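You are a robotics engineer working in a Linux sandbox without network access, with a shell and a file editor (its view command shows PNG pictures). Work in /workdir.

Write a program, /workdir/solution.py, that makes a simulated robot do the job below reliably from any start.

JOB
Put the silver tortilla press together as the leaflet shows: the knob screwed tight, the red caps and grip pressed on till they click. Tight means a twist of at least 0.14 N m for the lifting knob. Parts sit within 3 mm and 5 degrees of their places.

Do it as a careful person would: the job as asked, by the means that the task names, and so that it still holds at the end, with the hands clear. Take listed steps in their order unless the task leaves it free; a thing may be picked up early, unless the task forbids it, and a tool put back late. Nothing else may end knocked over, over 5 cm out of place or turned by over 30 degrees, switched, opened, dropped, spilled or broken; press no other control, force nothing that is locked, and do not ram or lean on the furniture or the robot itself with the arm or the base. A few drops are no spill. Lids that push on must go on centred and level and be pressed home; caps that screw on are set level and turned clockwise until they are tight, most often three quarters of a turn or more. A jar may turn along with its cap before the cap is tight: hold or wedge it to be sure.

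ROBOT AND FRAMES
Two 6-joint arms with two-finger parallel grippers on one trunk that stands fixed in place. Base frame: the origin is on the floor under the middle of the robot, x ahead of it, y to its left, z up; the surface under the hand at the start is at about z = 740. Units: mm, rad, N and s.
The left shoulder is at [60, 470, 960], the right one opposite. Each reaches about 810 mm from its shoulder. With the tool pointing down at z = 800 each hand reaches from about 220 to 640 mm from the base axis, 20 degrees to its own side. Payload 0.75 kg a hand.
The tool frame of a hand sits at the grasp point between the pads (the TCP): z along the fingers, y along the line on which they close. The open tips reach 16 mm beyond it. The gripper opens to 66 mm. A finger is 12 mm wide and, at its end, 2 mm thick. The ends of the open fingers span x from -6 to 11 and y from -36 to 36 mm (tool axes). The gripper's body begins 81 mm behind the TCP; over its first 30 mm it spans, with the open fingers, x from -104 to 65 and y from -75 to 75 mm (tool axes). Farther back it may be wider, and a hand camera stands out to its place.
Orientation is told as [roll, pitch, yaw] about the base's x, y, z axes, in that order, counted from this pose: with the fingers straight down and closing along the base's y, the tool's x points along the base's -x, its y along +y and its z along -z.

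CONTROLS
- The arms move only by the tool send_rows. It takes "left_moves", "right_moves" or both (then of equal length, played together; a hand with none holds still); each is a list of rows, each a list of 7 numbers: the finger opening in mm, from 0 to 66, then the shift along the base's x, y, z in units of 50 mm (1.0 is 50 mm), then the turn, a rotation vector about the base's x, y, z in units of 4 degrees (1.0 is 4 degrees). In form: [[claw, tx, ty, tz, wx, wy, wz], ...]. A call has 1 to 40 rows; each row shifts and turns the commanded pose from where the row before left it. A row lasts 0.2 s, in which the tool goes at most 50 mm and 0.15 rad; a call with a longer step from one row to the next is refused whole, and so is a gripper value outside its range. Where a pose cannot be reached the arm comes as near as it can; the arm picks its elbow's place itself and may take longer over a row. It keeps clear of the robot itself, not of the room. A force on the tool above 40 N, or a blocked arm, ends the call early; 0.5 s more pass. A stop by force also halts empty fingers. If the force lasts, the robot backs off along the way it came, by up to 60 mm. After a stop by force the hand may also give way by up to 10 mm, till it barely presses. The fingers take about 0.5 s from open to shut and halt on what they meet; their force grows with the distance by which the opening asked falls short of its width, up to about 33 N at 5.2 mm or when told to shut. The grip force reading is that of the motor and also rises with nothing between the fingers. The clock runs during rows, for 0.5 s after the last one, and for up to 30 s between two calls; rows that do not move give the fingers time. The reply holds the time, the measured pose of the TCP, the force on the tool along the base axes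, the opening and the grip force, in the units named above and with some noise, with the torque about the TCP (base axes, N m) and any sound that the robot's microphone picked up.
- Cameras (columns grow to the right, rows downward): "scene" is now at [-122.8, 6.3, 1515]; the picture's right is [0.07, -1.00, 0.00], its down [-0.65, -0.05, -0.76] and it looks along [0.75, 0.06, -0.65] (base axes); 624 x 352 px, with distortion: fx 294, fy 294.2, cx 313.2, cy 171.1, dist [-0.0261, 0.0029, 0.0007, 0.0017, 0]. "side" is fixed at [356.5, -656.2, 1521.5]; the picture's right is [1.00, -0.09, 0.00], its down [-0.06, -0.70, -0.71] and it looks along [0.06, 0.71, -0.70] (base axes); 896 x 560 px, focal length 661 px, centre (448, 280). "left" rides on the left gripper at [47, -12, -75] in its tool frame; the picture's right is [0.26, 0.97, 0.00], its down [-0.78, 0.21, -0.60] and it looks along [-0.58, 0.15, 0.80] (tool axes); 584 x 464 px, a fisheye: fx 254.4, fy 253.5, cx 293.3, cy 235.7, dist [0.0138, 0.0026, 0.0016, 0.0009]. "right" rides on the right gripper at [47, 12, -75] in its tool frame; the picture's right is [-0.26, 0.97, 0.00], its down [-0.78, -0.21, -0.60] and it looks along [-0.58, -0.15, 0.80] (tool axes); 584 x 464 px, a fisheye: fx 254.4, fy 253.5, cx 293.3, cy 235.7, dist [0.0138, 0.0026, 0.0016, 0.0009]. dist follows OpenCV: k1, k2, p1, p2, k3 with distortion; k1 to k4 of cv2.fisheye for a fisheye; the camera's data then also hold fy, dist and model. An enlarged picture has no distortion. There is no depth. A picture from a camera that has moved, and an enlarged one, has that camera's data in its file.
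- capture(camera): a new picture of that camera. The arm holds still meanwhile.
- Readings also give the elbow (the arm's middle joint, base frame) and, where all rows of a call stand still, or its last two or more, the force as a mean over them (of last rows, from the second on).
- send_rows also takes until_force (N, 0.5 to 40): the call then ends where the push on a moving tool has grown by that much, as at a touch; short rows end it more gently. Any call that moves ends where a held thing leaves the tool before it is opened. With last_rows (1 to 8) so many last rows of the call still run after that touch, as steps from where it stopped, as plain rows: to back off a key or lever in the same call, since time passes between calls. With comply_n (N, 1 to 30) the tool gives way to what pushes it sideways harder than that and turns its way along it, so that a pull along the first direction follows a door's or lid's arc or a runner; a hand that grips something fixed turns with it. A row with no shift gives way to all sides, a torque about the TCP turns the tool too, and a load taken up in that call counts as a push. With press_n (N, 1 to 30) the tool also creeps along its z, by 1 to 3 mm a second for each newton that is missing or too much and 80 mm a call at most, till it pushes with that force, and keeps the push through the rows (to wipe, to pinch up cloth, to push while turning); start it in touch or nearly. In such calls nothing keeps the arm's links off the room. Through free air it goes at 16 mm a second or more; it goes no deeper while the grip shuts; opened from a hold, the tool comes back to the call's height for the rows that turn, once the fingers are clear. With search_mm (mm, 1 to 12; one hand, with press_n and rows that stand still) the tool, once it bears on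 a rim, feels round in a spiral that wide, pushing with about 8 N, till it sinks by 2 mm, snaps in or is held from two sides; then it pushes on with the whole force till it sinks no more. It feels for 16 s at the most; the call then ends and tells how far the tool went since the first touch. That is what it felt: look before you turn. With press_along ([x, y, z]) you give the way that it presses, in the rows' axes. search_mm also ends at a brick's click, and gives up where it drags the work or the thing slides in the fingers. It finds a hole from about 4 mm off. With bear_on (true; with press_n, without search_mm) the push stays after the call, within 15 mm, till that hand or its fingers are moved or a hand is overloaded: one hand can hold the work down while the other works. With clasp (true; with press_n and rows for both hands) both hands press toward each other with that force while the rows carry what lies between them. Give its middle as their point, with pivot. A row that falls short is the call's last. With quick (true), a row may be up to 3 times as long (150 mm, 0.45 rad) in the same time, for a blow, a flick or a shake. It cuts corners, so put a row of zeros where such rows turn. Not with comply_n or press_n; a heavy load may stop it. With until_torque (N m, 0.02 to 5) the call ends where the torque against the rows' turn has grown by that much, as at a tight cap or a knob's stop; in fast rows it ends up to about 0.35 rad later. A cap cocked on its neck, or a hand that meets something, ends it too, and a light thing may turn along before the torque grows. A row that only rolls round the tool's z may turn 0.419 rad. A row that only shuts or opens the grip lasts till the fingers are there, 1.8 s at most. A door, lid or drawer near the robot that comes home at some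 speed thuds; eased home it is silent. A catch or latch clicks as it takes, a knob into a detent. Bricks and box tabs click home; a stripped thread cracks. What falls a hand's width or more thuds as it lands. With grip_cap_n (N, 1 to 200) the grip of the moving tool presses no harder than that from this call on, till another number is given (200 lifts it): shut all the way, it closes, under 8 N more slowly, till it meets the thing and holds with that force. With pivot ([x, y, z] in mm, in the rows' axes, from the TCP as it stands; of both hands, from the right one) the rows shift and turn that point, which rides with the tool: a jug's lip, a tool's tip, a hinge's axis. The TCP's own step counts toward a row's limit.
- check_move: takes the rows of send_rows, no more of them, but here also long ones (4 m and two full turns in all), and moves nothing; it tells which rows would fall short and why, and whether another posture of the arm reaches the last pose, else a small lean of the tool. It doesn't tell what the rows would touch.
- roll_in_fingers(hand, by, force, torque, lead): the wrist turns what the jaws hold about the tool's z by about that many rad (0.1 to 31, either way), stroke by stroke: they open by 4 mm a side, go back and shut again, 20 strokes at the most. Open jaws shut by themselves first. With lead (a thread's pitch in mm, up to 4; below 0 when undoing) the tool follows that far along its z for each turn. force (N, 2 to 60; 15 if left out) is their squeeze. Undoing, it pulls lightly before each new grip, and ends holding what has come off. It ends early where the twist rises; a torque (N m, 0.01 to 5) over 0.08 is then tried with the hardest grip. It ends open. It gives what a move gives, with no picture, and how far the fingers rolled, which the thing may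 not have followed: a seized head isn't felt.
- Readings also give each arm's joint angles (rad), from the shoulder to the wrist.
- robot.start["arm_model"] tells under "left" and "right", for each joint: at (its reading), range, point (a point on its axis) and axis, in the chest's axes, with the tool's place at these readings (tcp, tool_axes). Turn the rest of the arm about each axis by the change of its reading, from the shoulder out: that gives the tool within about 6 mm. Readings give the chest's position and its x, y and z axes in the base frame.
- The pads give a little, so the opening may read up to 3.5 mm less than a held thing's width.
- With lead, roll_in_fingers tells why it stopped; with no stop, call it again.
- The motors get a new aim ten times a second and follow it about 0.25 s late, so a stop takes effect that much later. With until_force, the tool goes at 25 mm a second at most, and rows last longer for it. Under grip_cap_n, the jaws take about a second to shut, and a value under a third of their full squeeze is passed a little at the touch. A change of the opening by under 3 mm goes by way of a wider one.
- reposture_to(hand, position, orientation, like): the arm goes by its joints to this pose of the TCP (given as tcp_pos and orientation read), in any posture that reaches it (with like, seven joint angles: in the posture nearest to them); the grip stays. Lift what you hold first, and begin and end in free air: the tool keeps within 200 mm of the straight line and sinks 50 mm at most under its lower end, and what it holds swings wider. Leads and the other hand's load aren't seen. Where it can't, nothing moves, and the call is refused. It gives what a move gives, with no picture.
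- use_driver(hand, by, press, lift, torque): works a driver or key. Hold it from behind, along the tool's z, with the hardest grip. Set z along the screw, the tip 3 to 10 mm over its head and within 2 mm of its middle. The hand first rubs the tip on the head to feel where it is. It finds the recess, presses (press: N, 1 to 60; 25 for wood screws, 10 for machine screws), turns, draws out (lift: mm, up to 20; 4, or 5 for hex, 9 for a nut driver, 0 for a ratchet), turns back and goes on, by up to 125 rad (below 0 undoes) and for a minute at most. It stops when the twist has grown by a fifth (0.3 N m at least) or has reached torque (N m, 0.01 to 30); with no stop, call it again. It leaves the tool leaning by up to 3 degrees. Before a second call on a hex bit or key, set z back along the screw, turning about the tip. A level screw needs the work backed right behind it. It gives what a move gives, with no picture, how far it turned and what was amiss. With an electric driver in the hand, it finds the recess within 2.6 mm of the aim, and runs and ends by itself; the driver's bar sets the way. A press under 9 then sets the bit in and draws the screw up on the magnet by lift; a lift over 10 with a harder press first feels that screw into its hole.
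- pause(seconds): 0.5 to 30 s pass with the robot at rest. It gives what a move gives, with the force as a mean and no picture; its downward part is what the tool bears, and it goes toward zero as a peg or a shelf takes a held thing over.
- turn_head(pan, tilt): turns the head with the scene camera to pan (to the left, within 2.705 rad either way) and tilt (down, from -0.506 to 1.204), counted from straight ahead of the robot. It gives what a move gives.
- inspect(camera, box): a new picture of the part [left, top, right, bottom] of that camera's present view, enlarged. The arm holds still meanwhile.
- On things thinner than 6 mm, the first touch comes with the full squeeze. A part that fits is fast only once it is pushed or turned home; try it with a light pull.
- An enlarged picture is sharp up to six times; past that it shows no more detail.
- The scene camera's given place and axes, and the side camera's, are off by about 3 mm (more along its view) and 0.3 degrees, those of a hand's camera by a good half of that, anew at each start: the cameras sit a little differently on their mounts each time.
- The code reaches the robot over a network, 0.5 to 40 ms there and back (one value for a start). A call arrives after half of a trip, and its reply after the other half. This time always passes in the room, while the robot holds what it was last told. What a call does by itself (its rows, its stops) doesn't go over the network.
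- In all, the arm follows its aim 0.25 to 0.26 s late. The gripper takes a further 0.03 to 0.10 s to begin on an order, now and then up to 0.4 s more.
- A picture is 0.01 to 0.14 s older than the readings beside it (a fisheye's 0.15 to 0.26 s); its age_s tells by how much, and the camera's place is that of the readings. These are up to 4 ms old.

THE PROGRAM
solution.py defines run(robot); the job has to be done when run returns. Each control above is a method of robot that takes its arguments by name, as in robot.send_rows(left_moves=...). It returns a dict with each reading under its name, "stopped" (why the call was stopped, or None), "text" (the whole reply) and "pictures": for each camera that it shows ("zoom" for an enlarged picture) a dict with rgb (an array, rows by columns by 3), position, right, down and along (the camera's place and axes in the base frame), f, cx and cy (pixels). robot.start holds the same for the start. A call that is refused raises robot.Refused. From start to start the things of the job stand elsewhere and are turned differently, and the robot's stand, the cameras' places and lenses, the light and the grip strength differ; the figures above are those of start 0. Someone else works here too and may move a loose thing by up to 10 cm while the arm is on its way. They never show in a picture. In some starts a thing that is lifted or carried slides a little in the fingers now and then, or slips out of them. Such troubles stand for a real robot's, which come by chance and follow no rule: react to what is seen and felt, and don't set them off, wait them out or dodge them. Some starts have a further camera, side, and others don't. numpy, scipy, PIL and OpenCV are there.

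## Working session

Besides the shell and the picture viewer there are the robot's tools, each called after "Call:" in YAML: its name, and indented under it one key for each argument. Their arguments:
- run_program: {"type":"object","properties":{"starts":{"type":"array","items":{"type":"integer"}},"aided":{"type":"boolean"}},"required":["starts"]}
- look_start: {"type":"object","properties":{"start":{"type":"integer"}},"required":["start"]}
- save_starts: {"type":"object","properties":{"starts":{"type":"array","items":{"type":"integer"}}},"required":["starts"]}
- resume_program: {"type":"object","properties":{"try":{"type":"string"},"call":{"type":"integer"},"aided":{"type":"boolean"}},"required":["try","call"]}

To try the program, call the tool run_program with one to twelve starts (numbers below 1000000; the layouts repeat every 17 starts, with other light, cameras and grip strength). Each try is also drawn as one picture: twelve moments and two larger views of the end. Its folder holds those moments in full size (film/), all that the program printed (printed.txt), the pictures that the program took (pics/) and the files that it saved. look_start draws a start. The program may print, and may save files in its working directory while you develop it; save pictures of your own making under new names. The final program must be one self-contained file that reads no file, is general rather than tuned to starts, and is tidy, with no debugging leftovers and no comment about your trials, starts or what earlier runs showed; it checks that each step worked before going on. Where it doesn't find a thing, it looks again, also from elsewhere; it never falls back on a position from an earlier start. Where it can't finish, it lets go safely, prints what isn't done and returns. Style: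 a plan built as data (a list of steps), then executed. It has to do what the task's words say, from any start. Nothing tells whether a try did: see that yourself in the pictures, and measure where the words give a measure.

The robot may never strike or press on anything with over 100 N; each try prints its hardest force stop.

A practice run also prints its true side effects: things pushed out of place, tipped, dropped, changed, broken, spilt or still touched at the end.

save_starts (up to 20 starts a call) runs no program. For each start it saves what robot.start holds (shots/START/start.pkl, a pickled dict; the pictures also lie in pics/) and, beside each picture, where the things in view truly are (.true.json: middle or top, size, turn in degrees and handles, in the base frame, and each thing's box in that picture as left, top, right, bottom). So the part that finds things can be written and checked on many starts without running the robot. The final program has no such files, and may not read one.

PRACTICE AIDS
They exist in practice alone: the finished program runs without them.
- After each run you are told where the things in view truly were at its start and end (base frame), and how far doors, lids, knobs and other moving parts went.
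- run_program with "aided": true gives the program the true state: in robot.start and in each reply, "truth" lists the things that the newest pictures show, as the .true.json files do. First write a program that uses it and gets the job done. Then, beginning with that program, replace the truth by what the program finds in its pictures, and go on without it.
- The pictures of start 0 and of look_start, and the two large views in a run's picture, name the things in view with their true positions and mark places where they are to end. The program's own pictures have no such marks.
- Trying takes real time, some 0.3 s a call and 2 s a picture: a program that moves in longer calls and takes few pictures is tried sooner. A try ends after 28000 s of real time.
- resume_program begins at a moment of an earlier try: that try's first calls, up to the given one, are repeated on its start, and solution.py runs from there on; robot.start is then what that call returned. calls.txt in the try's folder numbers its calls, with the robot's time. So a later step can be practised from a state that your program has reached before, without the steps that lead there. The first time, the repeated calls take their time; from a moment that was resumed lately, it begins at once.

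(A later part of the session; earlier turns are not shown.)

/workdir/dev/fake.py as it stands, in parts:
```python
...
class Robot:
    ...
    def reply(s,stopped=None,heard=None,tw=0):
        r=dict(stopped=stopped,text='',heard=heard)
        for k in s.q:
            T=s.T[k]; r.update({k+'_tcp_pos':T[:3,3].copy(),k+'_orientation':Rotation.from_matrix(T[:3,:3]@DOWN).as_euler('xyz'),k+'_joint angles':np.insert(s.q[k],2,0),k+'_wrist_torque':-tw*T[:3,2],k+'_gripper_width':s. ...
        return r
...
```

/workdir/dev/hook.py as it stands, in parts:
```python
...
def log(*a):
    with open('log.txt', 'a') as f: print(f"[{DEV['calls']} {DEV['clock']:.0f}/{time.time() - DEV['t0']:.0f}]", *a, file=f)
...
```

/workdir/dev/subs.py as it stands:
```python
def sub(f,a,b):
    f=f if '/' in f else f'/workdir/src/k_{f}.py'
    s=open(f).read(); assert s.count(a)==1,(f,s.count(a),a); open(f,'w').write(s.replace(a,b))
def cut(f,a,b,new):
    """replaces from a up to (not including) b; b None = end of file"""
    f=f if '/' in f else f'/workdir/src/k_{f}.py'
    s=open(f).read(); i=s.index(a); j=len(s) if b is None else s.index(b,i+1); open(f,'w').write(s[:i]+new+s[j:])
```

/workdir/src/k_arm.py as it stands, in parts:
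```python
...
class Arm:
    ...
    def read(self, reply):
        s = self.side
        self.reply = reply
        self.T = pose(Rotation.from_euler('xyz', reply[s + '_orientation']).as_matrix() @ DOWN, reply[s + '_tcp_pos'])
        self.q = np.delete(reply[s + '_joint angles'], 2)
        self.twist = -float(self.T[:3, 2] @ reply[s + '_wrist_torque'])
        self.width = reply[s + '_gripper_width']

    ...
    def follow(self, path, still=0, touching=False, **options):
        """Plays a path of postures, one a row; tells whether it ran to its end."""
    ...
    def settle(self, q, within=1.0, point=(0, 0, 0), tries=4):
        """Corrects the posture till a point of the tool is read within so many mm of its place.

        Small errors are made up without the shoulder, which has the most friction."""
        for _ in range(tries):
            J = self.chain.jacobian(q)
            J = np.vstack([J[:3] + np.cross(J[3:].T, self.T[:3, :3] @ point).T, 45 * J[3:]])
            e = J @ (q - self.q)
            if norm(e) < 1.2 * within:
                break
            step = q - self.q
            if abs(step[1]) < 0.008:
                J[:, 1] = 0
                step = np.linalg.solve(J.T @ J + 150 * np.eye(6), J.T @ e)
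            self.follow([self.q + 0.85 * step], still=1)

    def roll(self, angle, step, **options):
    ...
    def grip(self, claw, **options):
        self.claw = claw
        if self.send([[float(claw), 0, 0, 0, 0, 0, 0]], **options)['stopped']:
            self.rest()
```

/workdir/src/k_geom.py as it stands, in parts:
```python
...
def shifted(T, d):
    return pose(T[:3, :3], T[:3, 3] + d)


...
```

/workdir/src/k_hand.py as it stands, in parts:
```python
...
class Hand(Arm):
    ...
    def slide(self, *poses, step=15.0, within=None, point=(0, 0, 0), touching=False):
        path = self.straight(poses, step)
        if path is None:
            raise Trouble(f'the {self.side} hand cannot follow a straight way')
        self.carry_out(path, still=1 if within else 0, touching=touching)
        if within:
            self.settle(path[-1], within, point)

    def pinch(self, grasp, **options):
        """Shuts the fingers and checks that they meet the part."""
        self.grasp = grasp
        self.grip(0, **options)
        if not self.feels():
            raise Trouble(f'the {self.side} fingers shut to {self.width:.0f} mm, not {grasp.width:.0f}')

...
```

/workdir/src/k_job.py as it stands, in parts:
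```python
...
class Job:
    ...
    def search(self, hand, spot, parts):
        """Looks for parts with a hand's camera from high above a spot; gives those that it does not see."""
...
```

```bash
cd /workdir; awk '{n=substr($1,2)+0} n>=345 && n<=384' runs/043_start3/log.txt | cut -c1-220; awk '{n=substr($1,2)+0} n>=40 && n<=57' runs/043_start8/log.txt | cut -c1-220;  awk '{n=substr($1,2)+0} n>=728 && n<=737' runs/043_start6/log.txt | cut -c1-220; cat src/k_fit.py
```

```text
[345 508/1364]   steer (-2.1 1.1 35.6) -> (-2.3 0.6 35.6)
[346 509/1367]   push (-2.0 1.1 25.6) -> (-5.7 1.0 32.3)
[349 510/1372]    look rl 3 ok base:0.49/280 upper:0.58/203 lower:0.60/90 pin:0.56/145 (-1.2 -0.2 -0.5) (-0.8 -1.9 2.6) tool (1.8 -0.9 -3.0 0.1 -0.6 2.6) (4.7 4.0 -8.0 1.0 1.6 -0.5)  slip(0.3 -1.0 -3.0 -0.4 -5.9 -0.5)
[349 510/1372]     error (-1.6 1.6 33.6) mid (-3.3 1.4 33.6) base (376,-53,740 y87 t0)
[354 515/1383]   steer (0.5 1.1 37.6) -> (1.0 1.0 38.1)
[355 517/1386]   push (0.5 1.1 28.1) -> (1.3 1.1 27.7)
[356 518/1388]   push (0.3 0.7 17.7) -> (1.1 0.6 18.5)
[357 520/1391]   push (0.2 0.3 8.5) -> (0.6 0.8 9.7)
[358 521/1394]   push (0.0 0.0 -0.3) -> (0.7 0.9 2.3)
[359 522/1397]   push (0.0 0.0 -4.5) -> (0.0 1.5 -1.3)
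[362 523/1403]    look rl 3 ok base:0.44/292 upper:0.53/257 lower:0.58/110 pin:0.58/80 (0.1 -0.2 0.0) (-0.0 -1.2 0.7) tool (0.9 -0.4 -2.8 0.3 -0.9 2.4) (4.9 2.8 -7.3 1.4 1.6 -0.6)  slip(0.5 -0.7 -2.8 -0.0 -6.2 0.2)
[362 523/1403]     error (0.6 1.8 -1.0) mid (-0.0 1.6 -1.0) base (376,-52,740 y87 t0)
[368 528/1414]    look rl 15 ok base:0.58/356 upper:0.62/345 lower:0.56/126 pin:0.70/117 (2.4 0.5 -0.2) tool (-1.0 -0.2 -2.3 0.3 -0.9 1.5) (4.3 0.7 -5.6 1.0 1.9 -0.5) 
[368 528/1414]   left; misfits upper(1.6 0.9) lower(2.0 0.6) pin(1.1 0.2)
[368 528/1414] STEP 4 press a cap on the hinge pin
[369 532/1419]  take left cap (305,148,740 y3 t0) s48 c1.5
[373 540/1429]    look l 32 ok cap:0.76/62 (0.4 -4.6 14.1) tool (-1.1 2.0 -12.2 -0.1 0.4 -0.4) 
[377 544/1435]    look l 3 ok cap:0.70/62 (-3.5 0.3 -2.6) tool (1.5 1.9 -10.1 -0.1 0.8 -0.4) 
[383 549/1441]   ! send_rows stopped: stopped in row 1 (left hand): the force on the tool passed its limit at 40 N (the readings are from after the stop); the commanded pose is now the measured one heard: None 
[383 549/1441] TROUBLE the left fingers shut to 35 mm, not 22 @ press_on bring fetch pick take pinch
[44 94/486]  survey base(498,257,752 y88 t0) upper(620,47,752 y178 t1) lower(636,528,752 y90 t0) lever(499,623,771 y-180 t1) pin(509,-89,752 y10 t0) pin(449,-89,752 y1 t0) grip(404,112,752 y-178 t90) knob(656,-162,740 y-
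[44 94/555]  take left grip (404,112,752 y-178 t90) s-60 c0.5
[48 122/574]    look l 32 ok grip:0.89/95 (-5.6 16.5 10.4) tool (-0.1 -3.1 -5.4 1.7 -1.3 0.3) 
[51 124/579]    look l 3 ok grip:0.82/95 (0.4 -0.8 -1.0) tool (-0.1 -2.9 -4.8 1.7 -1.1 0.3) 
[57 130/587]   ! send_rows stopped: stopped in row 1 (left hand): the force on the tool passed its limit at 40 N (the readings are from after the stop); the commanded pose is now the measured one heard: None 
[57 130/587] TROUBLE the left fingers shut to 35 mm, not 24 @ bring_near park hop pick take pinch
[728 1044/2230]  survey base(425,-55,747 y90 t7) lever(500,-359,751 y92 t1) pin(500,-296,752 y-22 t1) grip(305,280,740 y-30 t1) cap(543,-374,740 y25 t0) drift (-9.2 -7.0 0.0)
[728 1044/2230]  take right lever (500,-359,751 y92 t1) s-15 c2.7
[731 1053/2237]    look r 32 ok lever:0.53/135 (-12.8 0.0 2.1) tool (5.8 -0.1 -4.3 -0.0 1.3 -0.1) 
[735 1056/2241]    look r 3 ok lever:0.40/133 (-2.7 0.2 1.3) tool (6.8 -0.2 -6.1 -0.2 1.8 -0.2) 
[737 1059/2244]   ! send_rows stopped: stopped in row 2 (right hand): the force on the tool passed its limit at 41 N (the readings are from after the stop); the commanded pose is now the measured one heard: None 
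class Frame:
    """A pose in its parent's frame, which a fit may change within a spread (mm and rad, its own axes)."""

    def __init__(self, T, spread=None, parent=None, solid=None):
        self.T, self.start, self.parent, self.solid = T.copy(), T.copy(), parent, solid
        self.spread = None if spread is None else np.repeat(spread, 6 // len(spread)).astype(float)
        self.score = self.count = 0.0

    @property
    def world(self):
        return self.T if self.parent is None else self.parent.world @ self.T

    def loose(self):
        above = [] if self.parent is None else self.parent.loose()
        return above + ([] if self.spread is None else [self])

    def moved(self):
        d = inv(self.start) @ self.T
        return np.r_[d[:3, 3], rotvec(d[:3, :3])]


def visible_edges(view, camera, body, blockers):
    """The body's edge points that the view shows: (points, tangents, outward normals, weights) in the camera."""
    eye = camera.world[:3, 3]
    T = body.world
    e = body.solid.outline(apply(inv(T), eye))
    M = inv(camera.world) @ T
    q = apply(M, e[:, :3])
    e = e[(e[:, 9] > 0) & (q[:, 2] > 8) & view.inside(view.pixels(q), 4)]
    if body.solid.tone != 'any':
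        e = e[np.abs(e[:, 6:9]).sum(1) + (e[:, 9] > 0.99) > 0]
    for other in [body] + [b for b in blockers if b is not body]:
        back = inv(other.world)
        if len(e):
            e = e[~other.solid.hides(apply(back @ T, e[:, :3]), apply(back, eye))]
    return apply(M, e[:, :3]), e[:, 3:6] @ M[:3, :3].T, e[:, 6:9] @ M[:3, :3].T, e[:, 9]


class Match:
    """Picture edges found across the edges of one body in one view."""

    def __init__(self, view, camera, body, blockers, reach):
        self.view, self.camera, self.body = view, camera, body
        q, t, out, self.weight = visible_edges(view, camera, body, blockers)
        self.local = apply(inv(body.world) @ camera.world, q)
        if not len(q):
            return
        self.uv = view.pixels(q)
        along = unit(view.pixels(q + 0.2 * t) - self.uv)
        self.normal = along[:, ::-1] * (1, -1)
        facing = np.sign(((view.pixels(q + 0.2 * out) - self.uv) * self.normal).sum(1))
        self.scale = view.f[0] / np.median(np.linalg.norm(q, axis=1))
        step = max(0.6, reach * self.scale / 9)
        level = int(np.clip(np.log2(step) + 0.3, 0, 3))
        s = np.arange(-24, 25) * step
        image = view.level(level, body.solid.tone)
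        centre = self.uv[:, None] + s[:, None] * self.normal[:, None]
        gap = max(1.5, step) * along[:, None]
        lanes = [view.sample(image, (centre + k * gap) / 2 ** level).reshape(len(q), len(s), -1) for k in (-1, 0, 1)]
        mean = sum(lanes) / 3
        slope = (mean[:, 2:] - mean[:, :-2]) / (2 * step / 2 ** level)
        g = np.linalg.norm(slope, axis=-1)
        crossing = np.linalg.norm(lanes[2] - lanes[0], axis=-1)[:, 1:-1] / (2 * max(1.5, step) / 2 ** level)
        clean = np.maximum(g - 1.2 * crossing, 0)
        if body.solid.tone != 'any':
            clean *= slope[..., 0] * facing[:, None] <= 0
        lo, mid, hi = g[:, :-2], g[:, 1:-1], g[:, 2:]
        peak = (mid > lo) & (mid >= hi)
        clean = clean[:, 1:-1] ** 2
        self.strength = peak * clean / (clean + 16.0)
        self.offset = s[2:-2] + step * np.clip(0.5 * (lo - hi) / np.minimum(lo - 2 * mid + hi, -1e-6), -0.5, 0.5)
        best = np.argsort(-self.strength, axis=1)[:, :10]
        self.strength, self.offset = (np.take_along_axis(a, best, 1) for a in (self.strength, self.offset))

    def gaps(self):
        """The points in the camera, their pixels, and how far from each the picture's edges lie."""
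        q = apply(inv(self.camera.world) @ self.body.world, self.local)
        uv = self.view.pixels(q)
        return q, uv, self.offset - ((uv - self.uv) * self.normal).sum(1)[:, None]

    def pull(self, reach):
        """For each point, the pixels to its likely edge and the trust in them."""
        q, uv, gap = self.gaps()
        sigma = max(reach * self.scale, 0.9)
        a = self.strength * np.exp(-0.5 * (gap / sigma) ** 2)
        total = a.sum(1) + 1e-9
        slope = np.stack([((self.view.pixels(q + 0.05 * e) - uv) * self.normal).sum(1) / 0.05 for e in (X, Y, Z)], 1)
        return (a * gap).sum(1) / total, self.weight * total / (total + 0.25), slope, sigma, a.max(1)

    def rows(self, slope, frames):
        p = apply(self.body.world, self.local)
        slope = slope @ self.camera.world[:3, :3].T
        J = np.zeros((len(p), 6 * len(frames)))
        for sign, chain in ((1, self.body.loose()), (-1, self.camera.loose())):
            for f in chain:
                T, i = f.world, 6 * frames.index(f)
                s = slope @ T[:3, :3]
                J[:, i:i + 6] += sign * np.hstack([s, np.cross(apply(inv(T), p), s)])
        return J


def adjust(matches, frames, reach, sure=False):
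    """A few steps of least squares, in which a frame far beyond its spread pulls back no harder. sure: the matches
    count in full however far off they are."""
    spread = np.concatenate([np.maximum(f.spread, 1e-5) for f in frames] + [[]])
    for _ in range(4 if frames else 0):
        moved = np.concatenate([f.moved() for f in frames])
        prior = spread ** -2.0 / np.where(spread > 1e-4, np.maximum(np.abs(moved) / (1.5 * spread), 1), 1)
        H, g = np.diag(prior), -prior * moved
        for m in matches:
            gap, trust, slope, sigma, _ = m.pull(reach)
            J = m.rows(slope, frames)
            w = trust / (2.0 * (min(sigma, 3.0) if sure else sigma)) ** 2
            H += (J.T * w) @ J
            g += (J.T * w) @ gap
        for f, d in zip(frames, (1.0 if sure else 1.3) * np.linalg.solve(H, g).reshape(-1, 6)):
            f.T = f.T @ pose(rot(d[3:]), d[:3])


def loose_frames(shots, bodies):
    return list(dict.fromkeys(f for x in list(bodies) + [c for _, c in shots] for f in x.loose()))


def fit(shots, bodies, blockers=(), reach=6.0, finest=0.25):
    """Moves the loose frames till the bodies' edges lie on those of the (view, camera) shots; scores each body."""
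    blockers = list(bodies) + list(blockers)
    while True:
        matches = [m for m in (Match(v, c, b, blockers, reach) for v, c in shots for b in bodies) if len(m.local)]
        adjust(matches, loose_frames(shots, bodies), reach)
        if reach <= finest:
            break
        reach = max(reach * 0.55, finest)
    for m in matches:
        m.count, m.hits = m.weight.sum(), m.weight @ m.pull(1.3 * reach)[4]
    for b in bodies:
        b.count = sum(m.count for m in matches if m.body is b)
        b.score = sum(m.hits for m in matches if m.body is b) / (b.count + 3)
    return matches


def sweep_scores(view, camera, body, blockers, shifts, level, most=160):
    """How well the body's edges lie on the picture's for each of its shifts in the room."""
    q, t, out, weight = (a[::len(a) // most + 1] for a in visible_edges(view, camera, body, blockers))
    if len(q) < 8:
        return np.zeros(len(shifts))
    uv = view.pixels(q)
    normal = (view.pixels(q + 0.2 * t) - uv)[:, ::-1] * (1, -1)
    normal *= np.where(((view.pixels(q + 0.2 * out) - uv) * normal).sum(1) < 0, -1, 1)[:, None]
    way = np.rint(np.arctan2(normal[:, 1], normal[:, 0]) * 8 / np.pi).astype(int) % 16
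    maps = view.edge_maps(level, body.solid.tone)
    uv = np.rint(view.pixels(q + (shifts @ camera.world[:3, :3])[:, None]) / 2 ** level).astype(int)
    u, v = np.clip(uv[..., 0], 0, maps.shape[2] - 1), np.clip(uv[..., 1], 0, maps.shape[1] - 1)
    return maps[way, v, u] @ weight / (weight.sum() + 3)


def grid(u, v, span, step):
    a = np.arange(-int(span / step + 0.5), int(span / step + 0.5) + 1) * step
    return (a[:, None, None] * u + a[None, :, None] * v).reshape(-1, 3)


def swung(body, w):
    """A stand-in for the body, turned about its parent by a rotation vector."""
    pivot = body.parent.world
    return Frame(pose(rot(w) @ pivot[:3, :3], pivot[:3, 3]) @ body.T, solid=body.solid)


def seek(view, camera, body, blockers, span, turns):
    """Looks for the body within span mm of its pose, and swung by one of the turns; gives the best match.

    One that the camera's own hand carries can only have slid between the pads."""
    eye, pivot, carried = Frame(camera.world), body.parent.world, camera.parent in body.loose()
    sight = apply(body.world, body.solid.centre) - eye.T[:3, 3]
    scale = view.f[0] / max(norm(sight), 40)
    level = int(np.clip(np.log2(min(span / 10, body.solid.radius / 7) * scale) + 0.3, 0, 2))
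    step = 1.4 * 2 ** level / scale
    if carried:
        shifts = grid(pivot[:3, 0], pivot[:3, 2] / 2, span, step / 1.5)
    else:
        deep = min(span / 2, 0.07 * norm(sight))
        depths = range(-2, 3) if span > 2.5 * deep else range(-1, 2)
        shifts = np.vstack([grid(*across(unit(sight)), span, step) + k * deep * unit(sight) for k in depths])
    blockers, found, tried, best = [b for b in blockers if b is not body], [], [], None
    for w in turns:
        trial = swung(body, w)
        scores = sweep_scores(view, eye, trial, blockers, shifts, level)
        scores -= 0.02 * (shifts ** 2).sum(1) / span ** 2 + 0.1 * w @ w
        for _ in range(8):
            i = scores.argmax()
            found.append((scores[i], shifted(trial.T, shifts[i])))
            scores[np.linalg.norm(shifts - shifts[i], axis=1) < 2.5 * step] = -1
    for _, T in sorted(found, key=lambda x: -x[0]):
        marks = view.pixels(apply(inv(eye.T) @ T, body.kind.points[::8]))
        if all(np.linalg.norm(marks - other, axis=1).mean() > 1.2 * step * scale for other in tried):
            tried.append(marks)
            loose = Frame(T @ inv(body.T), body.parent.spread) if carried else \
                Frame(pose(None, apply(T, body.solid.centre)), (8.0, 0.06))
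            for m in fit([(view, eye)], [Frame(inv(loose.T) @ T, parent=loose, solid=body.solid)], blockers, 1.5 * step, 0.4):
                best = m if best is None or m.body.score > best.body.score else best
            if len(tried) == 12 or best is not None and best.body.score > 1.05 * body.kind.score:
                break
    return best


def track(shots, bodies, blockers, sought, span):
    """Like fit, from a poorer guess: some bodies are first sought in each picture by itself.

    sought: for each of them, the turns to try in the picture of the hand that carries it, and those for any other."""
    matches, frames = [], loose_frames(shots, bodies)
    for carried in (True, False):
        for view, camera, body in [(v, c, b) for v, c in shots for b in sought if (c.parent in b.loose()) == carried]:
            m = seek(view, camera, body, list(bodies) + list(blockers), 18.0 if carried else span, sought[body][not carried])
            if m is not None and m.body.score > 0.36 and m.count > 15:
                m.strength *= (np.abs(m.gaps()[2]) < 1.8) * min(1, (m.body.score / 0.6) ** 4)
                m.body, m.camera = body, camera
                matches.append(m)
        for reach in (span, span / 2, span / 4, 3.0, 1.5):
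            adjust(matches, frames, reach, sure=True)
    return fit(shots, bodies, blockers, 1.6)
```

```bash
cd /workdir; cat > /tmp/a.py <<'E'
import re,glob,collections,numpy as np
st=collections.defaultdict(list)
for f in sorted(glob.glob('runs/043_start*/log.txt')):
    L=open(f).read().split('\n'); cur=None
    for i,l in enumerate(L):
        m=re.search(r' take (\w+) ([a-z ]+) \((.*?)\) s(-?\d+)',l)
        if m: cur=(m[2],m[4],m[3],f[9:16],l.split()[0]); looks=[]
        elif cur and ' look ' in l:
            t=re.search(r'tool \((.*?)\)',l); looks.append([float(x) for x in t[1].split()][:3]+[float(re.search(r':([\d.]+)/',l)[1])])
        elif cur and 'pinched' in l:
            s=None
            for k in L[i+1:i+3]:
                m=re.search(r'slip\((.*?)\)',k)
                if m: s=[float(x) for x in m[1].split()][:3];break
            st[cur[0]].append((cur,looks[0],looks[-1],s)); cur=None
for k,v in st.items():
    a=np.array([x[1] for x in v]);b=np.array([x[2] for x in v]); s=np.array([x[3] for x in v if x[3]] or [[0,0,0]])
    print(k,len(v),'first',a.mean(0).round(1),a.std(0).round(1),'last',b.mean(0).round(1),b.std(0).round(1),'slip',s.mean(0).round(1),s.std(0).round(1))
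for x in st['cap']: print(x[0][1:],x[1],x[2],x[3])
E
python3 /tmp/a.py
```

```text
Traceback (most recent call last):
  File "/tmp/a.py", line 9, in <module>
    t=re.search(r'tool \((.*?)\)',l); looks.append([float(x) for x in t[1].split()][:3]+[float(re.search(r':([\d.]+)/',l)[1])])
                                                                      ~^^^
TypeError: 'NoneType' object is not subscriptable
```

```bash
cd /workdir; sed -i "s/elif cur and ' look ' in l:/elif cur and ' look ' in l and 'tool' in l:/" /tmp/a.py; python3 /tmp/a.py
```

```text
cap 28 first [ 0.1 -0.3 -2.4  0.8] [2.4 2.3 2.6 0.1] last [ 0.3 -0.3 -1.6  0.8] [2.  2.3 2.7 0.1] slip [ 0.1  0.1 -1.3] [1.5 1.  1.5]
upper plate 25 first [-0.5 -0.6  1.   0.7] [2.1 3.6 3.  0.1] last [-0.5 -0.5  1.3  0.6] [2.  3.4 3.1 0.1] slip [ 0.6  0.1 -0.6] [0.8 0.7 0.6]
pin 44 first [ 1.   0.1 -2.2  0.7] [3.4 2.2 2.6 0.1] last [ 0.9  0.2 -1.6  0.7] [3.2 2.3 2.6 0.1] slip [-0.1  0.5 -0.8] [1.3 0.9 1.6]
base 17 first [ 0.5 -0.4 -0.3  0.6] [1.6 1.6 1.1 0. ] last [ 0.4 -0.4 -0.3  0.6] [1.8 1.6 1.1 0. ] slip [0. 0. 0.] [0. 0. 0.]
lower plate 9 first [-0.   0.4 -0.2  0.8] [0.8 1.4 1.2 0.1] last [-0.1  0.3 -0.2  0.8] [0.8 1.4 1.2 0.1] slip [-0.1  0.5  0.7] [0.4 0.7 0.9]
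knob 17 first [ 0.6  0.2 -2.5  0.8] [2.4 1.4 1.3 0. ] last [ 0.7  0.1 -1.9  0.8] [2.2 1.5 1.3 0.1] slip [-0.9  0.2 -1.3] [1.  0.8 0.8]
lever 27 first [ 0.9 -1.2 -0.6  0.6] [2.7 1.7 2.  0.1] last [ 0.8 -1.1 -0.3  0.6] [2.9 1.5 2.3 0.1] slip [-0.4  0.2 -1.1] [1.1 0.7 1.3]
grip 13 first [-0.3 -0.9 -3.1  0.9] [2.4 1.7 2.5 0.1] last [-0.3 -0.9 -2.3  0.8] [2.1 1.6 2.5 0.1] slip [ 0.   0.9 -1.1] [0.9 1.1 0.9]
('0', '459,-157,752 y2 t0', 'start0/', '[28') [0.8, -0.1, -2.4, 0.92] [1.3, -0.7, -1.7, 0.9] [-1.1, -0.7, -0.8]
('0', '359,-176,740 y-8 t0', 'start0/', '[52') [1.1, -0.6, -3.5, 0.87] [1.1, -1.1, -2.7, 0.83] [-0.1, -1.2, -2.9]
('-40', '295,-212,740 y45 t0', 'start0/', '[402') [6.6, 4.5, -7.8, 0.8] [5.5, 4.6, -7.1, 0.78] [1.2, -0.2, -2.2]
('40', '354,-236,740 y45 t1', 'start0/', '[752') [-3.4, -2.2, -7.9, 0.88] [-1.4, -2.3, -6.6, 0.87] [-0.8, -1.0, -2.1]
('0', '363,-88,740 y4 t0', 'start10', '[52') [0.8, -1.3, 0.0, 0.87] [0.8, -1.2, 0.8, 0.8] [0.1, -0.2, -0.7]
('40', '356,-243,740 y45 t0', 'start10', '[486') [-2.3, 1.6, -3.5, 0.87] [-1.3, 1.4, -2.2, 0.83] [2.2, 0.1, -2.2]
('0', '421,-77,752 y0 t0', 'start11', '[86') [0.8, 2.3, -1.8, 0.91] [0.9, 2.4, -1.9, 0.91] [-0.2, -0.4, -0.5]
('40', '425,-116,752 y-45 t1', 'start11', '[194') [-1.8, 0.5, -4.5, 0.9] [-1.6, 0.3, -3.7, 0.9] [2.5, 1.3, -1.6]
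('40', '351,162,740 y60 t1', 'start11', '[553') [-2.2, 0.2, -2.8, 0.86] [-1.8, 0.2, -1.8, 0.82] [0.7, 1.6, -1.4]
('180', '574,-262,758 y2 t180', 'start11', '[898') [1.1, 0.5, -3.7, 0.85] [1.1, 0.6, -3.6, 0.77] [-1.2, -0.6, -2.4]
('135', '412,-278,758 y-150 t179', 'start11', '[926') [2.6, -0.5, -4.1, 0.86] [2.2, -0.5, -3.4, 0.81] [0.0, -0.1, -2.7]
('48', '292,116,751 y90 t90', 'start11', '[951') [0.9, -0.9, -3.6, 0.81] [0.4, -1.0, -2.5, 0.76] [2.4, 1.5, -2.4]
('-40', '704,-298,740 y4 t0', 'start12', '[437') [1.9, -0.6, -0.9, 0.86] [1.6, -0.4, -0.1, 0.88] [-1.0, -0.9, 0.4]
('-20', '483,-30,752 y14 t0', 'start2/', '[75') [-1.7, 4.1, 2.0, 0.92] [-1.8, 4.3, 2.6, 0.92] [-1.6, 0.1, 2.5]
('-40', '352,-241,740 y60 t0', 'start2/', '[467') [5.4, -3.7, -0.4, 0.9] [5.1, -3.0, 0.1, 0.89] [1.0, -0.1, -0.7]
('-40', '416,-180,740 y4 t0', 'start3/', '[30') [-0.6, 0.6, 1.6, 0.79] [-1.4, 0.6, 3.8, 0.77] [-0.7, -0.6, -2.4]
('48', '301,145,740 y3 t0', 'start3/', '[397') [-2.2, 1.3, -5.7, 0.85] [-1.1, 1.2, -5.1, 0.78] [1.5, 0.5, -3.0]
('-60', '645,-331,751 y-111 t89', 'start3/', '[801') [-1.2, -2.9, -5.1, 0.89] [-0.6, -2.8, -5.2, 0.81] [-3.5, -0.7, -1.3]
('-48', '359,117,752 y-152 t90', 'start3/', '[831') [-1.4, 1.6, -1.2, 0.9] [-1.5, 1.3, -0.1, 0.86] [0.7, 1.4, -1.8]
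('40', '490,-24,821 y89 t90', 'start3/', '[902') [2.0, -2.4, -4.1, 0.48] [2.3, -2.2, -4.6, 0.56] None
('-40', '463,-81,752 y2 t0', 'start4/', '[57') [1.2, -5.1, -0.2, 0.84] [0.6, -6.0, 0.7, 0.82] [-1.2, 0.7, -3.3]
('-20', '538,111,752 y-150 t1', 'start4/', '[111') [-1.4, 1.3, 2.2, 0.91] [-0.7, 1.1, 2.2, 0.9] [-2.2, 2.4, 2.5]
('0', '341,-130,740 y7 t0', 'start5/', '[28') [0.6, -0.8, -1.9, 0.88] [0.4, -0.2, -1.6, 0.83] [1.7, -0.1, -1.3]
('-40', '292,-233,740 y45 t0', 'start5/', '[396') [0.2, -5.5, -2.8, 0.85] [0.5, -4.8, -2.1, 0.81] [-0.6, -0.6, -3.0]
('0', '461,-350,740 y13 t0', 'start6/', '[383') [2.4, -1.3, -0.6, 0.74] [2.3, -0.9, -0.4, 0.77] [-0.4, 0.8, 0.9]
('48', '289,42,740 y60 t1', 'start6/', '[408') [-3.2, 2.3, -0.2, 0.8] [-2.1, 2.1, 1.6, 0.73] [0.7, 1.3, -1.8]
('20', '379,32,740 y31 t0', 'start8/', '[105') [-3.7, -1.9, 0.1, 0.88] [-3.8, -2.4, 1.6, 0.85] [3.3, 0.7, 1.1]
('0', '375,-34,740 y9 t0', 'start9/', '[52') [0.2, 0.3, -4.1, 0.84] [0.7, -0.1, -2.9, 0.8] [0.5, -1.8, -1.2]
```

```bash
cd /workdir; python3 - <<'E'
exec(open('/workdir/dev/subs.py').read())
sub('arm',"            self.follow([self.q + 0.85 * step], still=1)\n","            if not self.follow([self.q + 0.85 * step], still=1):\n                break\n")
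sub('hand','''        """Shuts the fingers and checks that they meet the part."""
        self.grasp = grasp
        self.grip(0, **options)
''','''        """Shuts the fingers, a little higher if they catch on the bench, and checks that they meet the part."""
        self.grasp = grasp
        self.grip(0, **options)
        if self.reply['stopped']:
            self.slide(shifted(self.now, 1.5 * Z))
            self.grip(0, **options)
''')
E
cut -c1-250 runs/043_start9/log.txt | grep -v ' look ' | head -50; cat src/k_haul.py; ls runs/043_start9
```

```text
[4 2/6] STEP 0 set the base where both hands reach it
[29 8/465]  survey base(560,208,751 y-90 t1) upper(554,-6,752 y-90 t1) lower(635,504,752 y92 t1) lever(485,567,770 y-180 t0) pin(497,-141,752 y3 t0) pin(437,-141,752 y-7 t0) grip(356,129,740 y2 t0) knob(330,-128,767 y2 t180) cap(365,-34,740 y9 t0) ca
[29 8/499]  take left grip (356,129,740 y2 t0) s0 c0.3
[38 101/523]   pinched w23.1 off (0.2 1.2 0.1 0.0 0.0 -0.5)
[41 104/529]  put (418,648,740 y30 t0)
[52 124/568]  take right cap (375,-34,740 y9 t0) s0 c0.3
[65 138/589]   pinched w20.5 off (-2.0 0.4 -1.0 -0.0 0.1 -0.1)
[68 140/595]  put (290,-152,740 y60 t0)
[78 151/615]  take right upper plate (566,-5,752 y-90 t1) s50 c11.1
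[87 163/633] TROUBLE the right fingers shut to 15 mm, not 12 @ bring_near park picks take pinch
[103 171/674]  survey base(571,210,751 y-90 t1) upper(566,-3,752 y-90 t1) lower(646,506,751 y92 t1) lever(496,570,770 y-180 t0) pin(509,-139,752 y-6 t0) pin(449,-138,752 y-21 t0) grip(419,651,740 y30 t0) knob(341,-126,767 y4 t180) cap(293,-149,740 y6
[103 171/684]  take right upper plate (566,-3,752 y-90 t1) s50 c11.4
[117 202/719]   pinched w15.0 off (-0.1 1.3 -0.3 -0.6 0.1 -1.7)
[117 202/719]  draw to (457,-18,752 y-65 t1)
[118 204/724]   drawn (456,-18,751 y-64 t1)
[126 224/768] TROUBLE no hand can pick up the upper plate @ bring_near park picks
[139 235/812]  survey base(571,213,751 y-90 t1) upper(458,-16,750 y-57 t1) lower(646,509,752 y92 t1) lever(496,572,770 y-180 t1) pin(508,-136,752 y-11 t1) pin(449,-136,752 y-27 t1) grip(419,654,740 y30 t0) knob(340,-123,767 y7 t180) cap(292,-146,740 
[139 235/828] TROUBLE the base cannot be brought to where both hands reach it @ bring_near
[151 247/869]  survey base(571,213,751 y-90 t1) upper(458,-16,749 y-57 t1) lower(646,509,751 y92 t1) lever(496,572,770 y-180 t1) pin(509,-136,752 y-0 t1) pin(449,-136,752 y-40 t1) grip(419,654,740 y30 t0) knob(340,-123,767 y10 t179) cap(292,-146,740 
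[151 247/882] TROUBLE the base cannot be brought to where both hands reach it @ bring_near
[163 258/917]  survey base(571,213,751 y-90 t1) upper(459,-16,749 y-57 t1) lower(646,509,752 y92 t1) lever(496,572,770 y-180 t1) pin(509,-136,752 y-12 t1) pin(449,-136,752 y-35 t1) grip(419,654,740 y30 t0) knob(340,-123,767 y-1 t180) cap(292,-146,740
[163 258/925] TROUBLE the base cannot be brought to where both hands reach it @ bring_near
CORNERS = np.array([(x, y, 0.0) for x in (-24, 24) for y in (-123, 123)])
WORKSPACE = np.array([(x, y, 0.0) for x in (-150, 150) for y in (-135, 150)])
MOST_WRING = 760.0


def station_cost(hands, T, obstacles, lifters, spare=1.0):
    """How awkward it is to build the press with the base at T. lifters: the hands that can fetch the upper plate."""
    cost = 0.0
    for seat in (HINGE_PIN, PIVOT_PIN, KNOB_SEAT, UPPER_SEAT, HINGE_CAP, PIVOT_CAP, GRIP_SEAT, LOWER_SEAT, LEVER_SEAT):
        holds = seat_holds(lifters if seat is UPPER_SEAT else hands, seat, T, obstacles, spare)
        if not holds:
            return np.inf
        cost += cheapest(holds.values()).cost
    return cost


def stations(hands, base, obstacles, beside, lifters, count=6):
    """Some good poses for the base at the front of the bench, each with its cost; beside: what stays till it is there."""
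    room, options, found = hands[0].room, [], []
    for yaw in (90, -90):
        for x in range(335, 460, 15):
            for y in range(-75, 116, 19):
                T = room.standing(shifted(turn(yaw), (x, y, 0)))
                if np.abs(room.inward(apply(T, FEET)) + 8).min() > 13 \
                        and gap_to(as_spheres(base.points(T) + 16 * Z, 14), obstacles + beside, 1.0) > 0:
                    burden = min(h.chain.leverage(T @ UPPER_SEAT.T @ g.T) for h in lifters for g in UPPER.grasps[:14])
                    effort = 60 * norm(rotvec(T[:3, :3] @ base.T[:3, :3].T)) + abs(y - base.T[1, 3]) / 5
                    options.append((effort + max(burden, 490) + abs(y) / 3 + x / 4, T))
    for _, T in sorted(options, key=lambda option: option[0]):
        cost = station_cost(hands, T, obstacles, lifters)
        if cost < np.inf:
            found.append((cost, T))
        if len(found) == count:
            break
    return sorted(found, key=lambda option: option[0])


def plan_view(T):
    """A pose as seen from above: its place and its x axis, as complex numbers."""
    return T[0, 3] + 1j * T[1, 3], np.exp(1j * np.arctan2(T[1, 0], T[0, 0]))


class Hauls:
    """Ways to draw the base between poses by one of its forks, which goes straight, flat or with that end raised."""

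    def __init__(self, hands, a, b, end, raised):
        self.end, self.raised, self.room = end, raised, hands[0].room
        share, fork = np.linspace(0, 1, 17)[:, None], 1j * end * FORK
        swing, move = np.angle(b[1] / a[1]), b[0] - a[0] + fork * (b[1] - a[1])
        self.axis = a[1] * np.exp(1j * share * swing)
        hitch = a[0] + fork * a[1] + share * move
        self.middle = hitch - fork * self.axis
        pole, spread, friction = (166, 56, 6.0) if raised else (110, 79, 9.0)
        slip = move / (1j * end * self.axis) - 1j * pole * swing
        share = friction / (np.hypot(np.abs(slip), spread * swing) + 1e-6)
        self.force, self.wring = share * slip * 1j * end * self.axis, share * (spread ** 2 * swing - pole * slip.imag)
        wring = np.abs(self.wring).max(0)
        out = np.min([np.abs(hitch - complex(*h.chain.shoulder[:2])).max(0) for h in hands], 0)
        self.cost = 2 + 3 * raised + (np.abs(move) + 60 * np.abs(swing)) / 150 + (wring / 500) ** 4 + np.maximum(out - 560, 0) / 30
        for part in [p for p in self.room.parts if p.kind is not BASE]:
            d = (complex(*part.middle[:2]) - self.middle) / self.axis
            in_the_way = np.hypot(d.real, np.maximum(np.abs(d.imag) - 40, 0)).min(0) < 100 + min(part.solid.radius, 80)
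            self.cost += in_the_way * (1.5 + max(0, part.middle[0] - 600) / 15)
        self.cost[(wring > MOST_WRING) | (hitch.real.min(0) < 215) | (out > (600 if raised else 700)) | self.catch()] = np.inf

    def inward(self, points):
        p = self.middle[..., None] + self.axis[..., None] * (points[:, 0] + 1j * points[:, 1])
        return self.room.inward(np.stack([p.real, p.imag, 0 * p.real], -1))

    def catch(self):
        """Whether a foot, or a fork whose feet are both off the board, would run against the board's edge."""
        feet = self.inward(FEET)
        low = np.tile(np.maximum(feet[..., :2], feet[..., 2:]) < 0, 2)
        down = (FEET[:, 1] * self.end < 0) | (not self.raised)

        def meets(inward, off):
            least = np.minimum.accumulate(inward)
            return (down & (least < off) & (inward - least > 6) & (inward > -10)).any((0, 2))

        return meets(feet + 9, 8) | meets(np.where(low, self.inward(CORNERS), 30), 0)


class Haul:
    """One of those ways, with the hold for it if there is one."""

    def __init__(self, hauls, i, hands, base, obstacles):
        self.room, self.end, self.raised, self.cost = hauls.room, hauls.end, hauls.raised, hauls.cost[i]
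        self.force, self.wring, self.hold = hauls.force[:, i], hauls.wring[:, i], None
        self.poses = [pose(rot(Z * np.angle(a)), (p.real, p.imag, 0)) for p, a in zip(hauls.middle[:, i], hauls.axis[:, i])]
        start, *poses = [self.room.standing(self.poses[0])] + [self.stance(T) for T in self.poses[2::2]]
        if any(gap_to(as_spheres(base.points(T) + 28 * Z, 10), obstacles, 1.0) < 0 for T in poses):
            return
        grasps = [g for g in BASE.hauls if g.T[1, 3] * self.end > 0]
        options = dict(roll=0.2, reach=LIFT_REACH + 20 if self.raised else np.inf)
        holds = all_holds(hands, grasps, BASE, poses[-1], 0 * Z, obstacles + [(inv(poses[-1]), base.solid)], **options)
        for hold in sorted(holds.values(), key=lambda h: h.cost - abs(h.grasp.slant) / 60):
            hand, first = hold.hand, best_hold(hold.hand, hold.grasp, BASE, start, 0 * Z, obstacles, **options)
            if first and hand.straight([T @ hold.T for T in poses], 40.0, hand.posture(start @ hold.T)) \
                    and all(best_hold(hand, hold.grasp, BASE, T, 0 * Z, obstacles, **options) for T in poses[1:-1:2]):
                self.hold, self.spheres = first, np.vstack([first.spheres, hold.spheres])
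                return

    def stance(self, T):
        """The base's pose on the way."""
        if not self.raised:
            return self.room.standing(T)
        heel = self.room.on_floor(apply(T, FEET[FEET[:, 1] * self.end < 0]), 7.0).mean(0)
        tilt = self.end * np.arcsin((BOARD_TOP + 5 - heel[2]) / 112)
        return pose(T[:3, :3] @ rot(X * tilt), heel) @ pose(None, 56 * self.end * Y)


def plan_hauls(hands, base, station, obstacles):
    """One haul that ends at the station, or two with a stop in between; none if no such way is found."""
    a, b = plan_view(base.T), plan_view(station)
    places = (a[0] + b[0]) / 2 + grid(X, Y, 200, 20.0)[:, :2] @ (1, 1j)
    turns = np.sqrt(a[1] / b[1]) * b[1] * np.exp(1j * np.radians(np.arange(-60, 61, 10)))
    stops = np.r_[b[0], np.repeat(places, len(turns))], np.r_[b[1], np.tile(turns, len(places))]
    modes = [(end, raised) for end in (1, -1) for raised in (False, True)]
    legs = [[Hauls(hands, *ends, *mode) for mode in modes] for ends in ((a, stops), (stops, b))]
    first, second = (np.array([hauls.cost for hauls in leg]) for leg in legs)
    second[:, 0] = 0
    second[:, np.abs(legs[0][0].inward(FEET)[-1] + 8).min(1) < 10] += 4
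    cost = first[:, None] + second
    for _ in range(60):
        j, k, i = np.unravel_index(cost.argmin(), cost.shape)
        if cost[j, k, i] == np.inf:
            break
        alike = (np.abs(stops[0] - stops[0][i]) < 35) & (np.abs(stops[1] - stops[1][i]) < 0.25)
        hauls = [Haul(legs[0][j], i, hands, base, obstacles)]
        if hauls[0].hold is None:
            cost[j, :, alike] = np.inf
            continue
        hauls += [Haul(legs[1][k], i, hands, base, obstacles)] if i else []
        if hauls[-1].hold is not None:
            return hauls
        cost[:, k, alike] = np.inf
    return []
calls.pk
calls.txt
film
film.png
log.txt
ov
pics
printed.txt
solution.py
st_4.pkl
```

```bash
cd /workdir; for r in runs/04[0-3]*; do echo $r $(grep -m1 survey $r/log.txt | cut -d']' -f1) $(tail -1 $r/log.txt | cut -d']' -f1); done; nproc; cat src/k_find.py
```

```text
runs/040_start0 [24 6
runs/040_start3 [26 6
runs/040_start7 [23 7
runs/041_start0 [24 6 [504 634
runs/041_start3 [26 6 [529 648
runs/041_start7 [23 7 [624 772
runs/042_start13 [35 8/169
runs/042_start3 [30 8/183 [865 1144/1919
runs/042_start5 [29 8/186 [934 1166/1906
runs/042_start7 [27 9/164 [854 1210/2068
runs/043_start0 [28 8/431 [1184 1579/3159
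runs/043_start10 [27 8/435 [795 1160/2362
runs/043_start11 [27 8/439 [1068 1508/3012
runs/043_start12 [28 8/407 [834 1149/2407
runs/043_start13 [36 8/436 [560 665/1755
runs/043_start2 [28 8/449 [986 1371/2762
runs/043_start3 [30 8/380 [1043 1429/2920
runs/043_start4 [32 8/412 [232 402/1154
runs/043_start5 [28 8/448 [855 1116/2356
runs/043_start6 [28 8/388 [871 1239/2542
runs/043_start8 [27 8/340 [195 343/1077
runs/043_start9 [29 8/465 [163 258/925
2
def find_board(view):
    """The pose of the blue board in a picture of the whole bench, or None."""
    c = view.level(0)
    blue = (c[..., 2] - c[..., 0] > 22) & (c[..., 2] > c[..., 1])
    count, labels, stats, _ = cv2.connectedComponentsWithStats(blue.astype(np.uint8))
    if count < 2:
        return None
    uv = np.argwhere(labels == 1 + stats[1:, 4].argmax())[:, ::-1]
    middle, size, angle = cv2.minAreaRect(view.on_level(uv, BOARD_TOP)[:, :2].astype(np.float32))
    if abs(min(size) - 335) < 30 and abs(max(size) - 785) < 40:
        yaw = np.radians(angle + 90 * (size[0] > size[1]))
        board = Frame(pose(rot(Z * wrap(2 * yaw) / 2), (*middle, 0)), (10, 10, 0, 0, 0, 0.03), solid=BOARD)
        fit([(view, Frame(view.T))], [board], reach=8.0, finest=2.5)
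        return board.T


def riding(body, riders):
    """Copies of the parts that ride on a part, placed on a trial frame of it."""
    return [Frame(T, parent=body, solid=solid) for T, solid in riders]


def peaks(view, kind, stands, places, blockers, riders, level, count, spacing):
    """The poses, out of the stands at the places, whose edges fit the picture best; each with its score."""
    camera = Frame(view.T)
    places = places[view.inside(view.project(places), 3)]
    cells = np.unique((places[:, :2] - places[:, :2].min(0, initial=1e4)) // 260, axis=0, return_inverse=True)[1].ravel()
    scores = np.zeros((len(stands), len(places)))
    for cell in set(cells):
        some = places[cells == cell]
        middle = some.mean(0)
        for row, T in zip(scores, stands):
            body = Frame(shifted(T, middle), solid=kind.solid)
            row[cells == cell] = sweep_scores(view, camera, body, blockers + riding(body, riders), some - middle, level,
                                              100 if spacing else 160)
    found = []
    while len(found) < count and scores.max(initial=0) > 0.03:
        i, j = np.unravel_index(scores.argmax(), scores.shape)
        found.append((scores[i, j], shifted(stands[i], places[j])))
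        if spacing:
            scores[:, np.linalg.norm(places - places[j], axis=1) < spacing] = 0
        else:
            scores[[k for k, T in enumerate(stands) if norm(T[:3, :3] - stands[i][:3, :3]) < 0.5]] = 0
    return found


def toned(view, camera, solid, T, blockers):
    """The share of a red or dark piece at T that shows its tone in the picture."""
    if solid.tone == 'any':
        return 1.0
    core = solid.centre * Z + (solid.edges[:, :3] - solid.centre * Z) * np.resize((0.3, 0.55, 0.8), len(solid.edges))[:, None]
    p = apply(T, core)
    for other in blockers:
        back = inv(other.world)
        p = p[~other.solid.hides(apply(back, p), apply(back, camera.world[:3, 3]))]
    if len(p) < 10:
        return 0.0
    image, to_camera = view.level(0, solid.tone), inv(camera.world)
    values = view.sample(image, view.pixels(apply(to_camera, p))[None])
    if solid.tone == 'red':
        return float((values > 40).mean())
    around = view.sample(image, view.pixels(apply(to_camera @ T, 3.2 * core - 2.2 * solid.centre * Z))[None])
    return float((values > np.percentile(around, 25) + 40).mean())


def mouth_up(view, camera, cap):
    """Whether the cap's end that faces the camera is its open one; None if no end shows well."""
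    M = inv(camera.world) @ cap.world
    eye = apply(inv(M), np.zeros(3))
    height = 0.0 if eye[2] < 9 else cap.solid.high[2]
    if abs(unit(eye - height * Z)[2]) < 0.33:
        return None
    disc = grid(X, Y, 8, 1.0)
    r = np.linalg.norm(disc, axis=1)
    red = view.sample(view.level(0)[..., 0], view.pixels(apply(M, disc + height * Z))[None])[0]
    return bool(np.percentile(red[r < 5.5], 12) < 0.87 * np.median(red[(r > 6) & (r < 8.5)]))


def turned_over(part):
    """The pose of a round part with its ends swapped."""
    return part.T @ pose(rot(X * np.pi), part.solid.high[2] * Z)


def examine(view, room, part, guess, hidden_by=()):
    """The part's best resting pose near a guess, as a frame with its score."""
    kind, camera, middle = part.kind, Frame(view.T), apply(guess, part.solid.centre)
    others = [p for p in room.parts if p.found and p is not part and not p.rides_on(part)]
    blockers, riders = others + [room.sockets, room.board, *hidden_by], room.riders(part)
    scale = view.f[0] / norm(middle - view.T[:3, 3])
    level = int(np.clip(np.log2(np.clip(kind.solid.radius / 30, 1.1, 2.6) * scale) + 0.5, 0, 2))
    places = middle + grid(X, Y, 14 + 0.15 * kind.solid.radius, 1.3 * 2 ** level / scale)
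    stands = kind.stands(np.clip(400 / kind.solid.radius, 4, 20))
    starts = []
    for z in sorted(set(room.on_floor(places)[:, 2])):
        level_places = places * (1, 1, 0) + z * Z
        fits = np.sign(z - TABLE - 6) * room.inward(level_places) > (-4 if z > TABLE or kind is BASE else 4)
        starts += peaks(view, kind, stands, level_places[fits], blockers, riders, level, 3, 0)
    starts += peaks(view, kind, [shifted(guess, -middle)], places, blockers, riders, level, 1, 0)
    found = [Frame(guess, solid=kind.solid)]
    for _, T in starts:
        T = room.standing(T) if kind is BASE else T
        centre = Frame(pose(None, apply(T, kind.solid.centre)), (5, 5, 0.7, 0.02, 0.02, 0.15))
        body = Frame(inv(centre.T) @ T, parent=centre, solid=kind.solid)
        fit([(view, camera)], [body], blockers + riding(body, riders), 2 * 2 ** level / scale, 0.5 / scale)
        body.T, body.parent = body.world, None
        p = part.points(body.T)
        buried = [other.solid.depth(apply(inv(other.world), p)) > -1 for other in others]
        buried.append((room.inward(p) > 3.5) & (p[:, 2] < BOARD_TOP - 5))
        shown = body.count / (visible_edges(view, camera, body, [])[3].sum() + 1)
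        body.score *= toned(view, camera, kind.patch, body.T, blockers) ** 2 * (np.any(buried, 0).mean() < 0.08)
        body.score *= 1.0 if kind is BASE else min(1.0, shown / 0.45)
        found.append(body)
    in_holder = found[-1].score > 0.55 and room.in_holder(kind, found[-1].T)
    best = found[-1] if in_holder else max(found, key=lambda b: b.score * b.count ** 0.4)
    best.score += 0.15 * in_holder
    if kind is CAP and mouth_up(view, camera, best) == (apply(inv(best.T), view.T[:3, 3])[2] >= 9):
        best.T = turned_over(best)
    return best


def candidates(views, room, part):
    """Where in wide pictures the part may be, likeliest first."""
    kind, found = part.kind, []
    stands = kind.stands({LEVER: 6, PIN: 15, BASE: 12, UPPER: 12}.get(kind, 30), (0,) if kind in (CAP, KNOB) else None)
    for view in views:
        scale = view.f[0] / max(view.T[2, 3] - TABLE, 100) / 1.25
        level = int(np.clip(np.log2(2.5 * scale) + 0.5, 0, 2))
        places = room.places(1.3 * 2 ** level / scale)
        places = places[view.inside(view.project(places), 3)]
        for back, solid in room.obstacles(part):
            p = apply(back, places + 15 * Z)
            places = places[(solid.depth(p) < -2.5) & ~solid.hides(p, apply(back, view.T[:3, 3]), -2.0)]
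        found += peaks(view, kind, stands, places, [], room.riders(part), level, 4, 24 + 0.3 * kind.solid.radius)
    found = [T for _, T in sorted(found, key=lambda x: -x[0])]
    return [T for i, T in enumerate(found) if all(norm(apply(T - S, kind.solid.centre)) > 12 for S in found[:i])][:8]


class Head:
    """The head's camera, which finds the board and the parts on the bench."""

    def __init__(self, robot, room):
        self.robot, self.room, self.wide, self.tiles = robot, room, None, []

    def view(self, picture):
        view = View(picture)
        view.T = shifted(view.T, self.room.drift)
        return view

    def overlook(self, pan):
        """Takes a picture of the whole bench; tells whether the board is in it."""
        self.robot.turn_head(pan=pan, tilt=0.93)
        self.wide, self.tiles = self.view(self.robot.capture(camera='scene')['pictures']['scene']), []
        board = find_board(self.wide)
        if board is not None:
            self.room.lay_out(board)
        return board is not None

    def closeup(self, point, size):
        wide = self.wide
        whole = vec(wide.width, wide.height)
        half = whole / wide.height * np.clip(0.5 * size * wide.f[0] / apply(inv(wide.T), point)[2], 30, 120)
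        middle = np.clip(wide.project(point), half, whole - half)
        box = np.r_[middle - half, middle + half].astype(int).tolist()
        return self.view(self.robot.inspect(camera='scene', box=box)['pictures']['zoom'])

    def guesses(self, part):
        """Where the part was last seen, the board's holders for it, then the likeliest places on the whole bench;
        each with the share of a sure score that settles it."""
        yield [part.world] if part.found else [], 0.8
        yield self.room.holders(part.kind), 1.0
        if not self.tiles:
            middle = self.room.board.T[:3, 3] + TABLE * Z
            self.tiles = [self.closeup(middle + (x, y, 0), 340) for x in (-220, 60) for y in (-370, 0, 370)]
        for T in candidates(self.tiles, self.room, part):
            yield [T], 1.0

    def locate(self, part):
        best = Frame(part.world)
        for group, enough in self.guesses(part):
            for T in group:
                view = self.closeup(apply(T, part.solid.centre), 2.6 * part.solid.radius)
                best = max(best, examine(view, self.room, part, T), key=lambda b: b.score)
            if best.score > enough * part.kind.score:
                break
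        part.found = best.score > 0.7 * part.kind.score
        part.seen_close &= norm(apply(best.T, part.solid.centre) - part.middle) < 12
        if part.found and not part.seen_close:
            part.attach(None, best.T)
```

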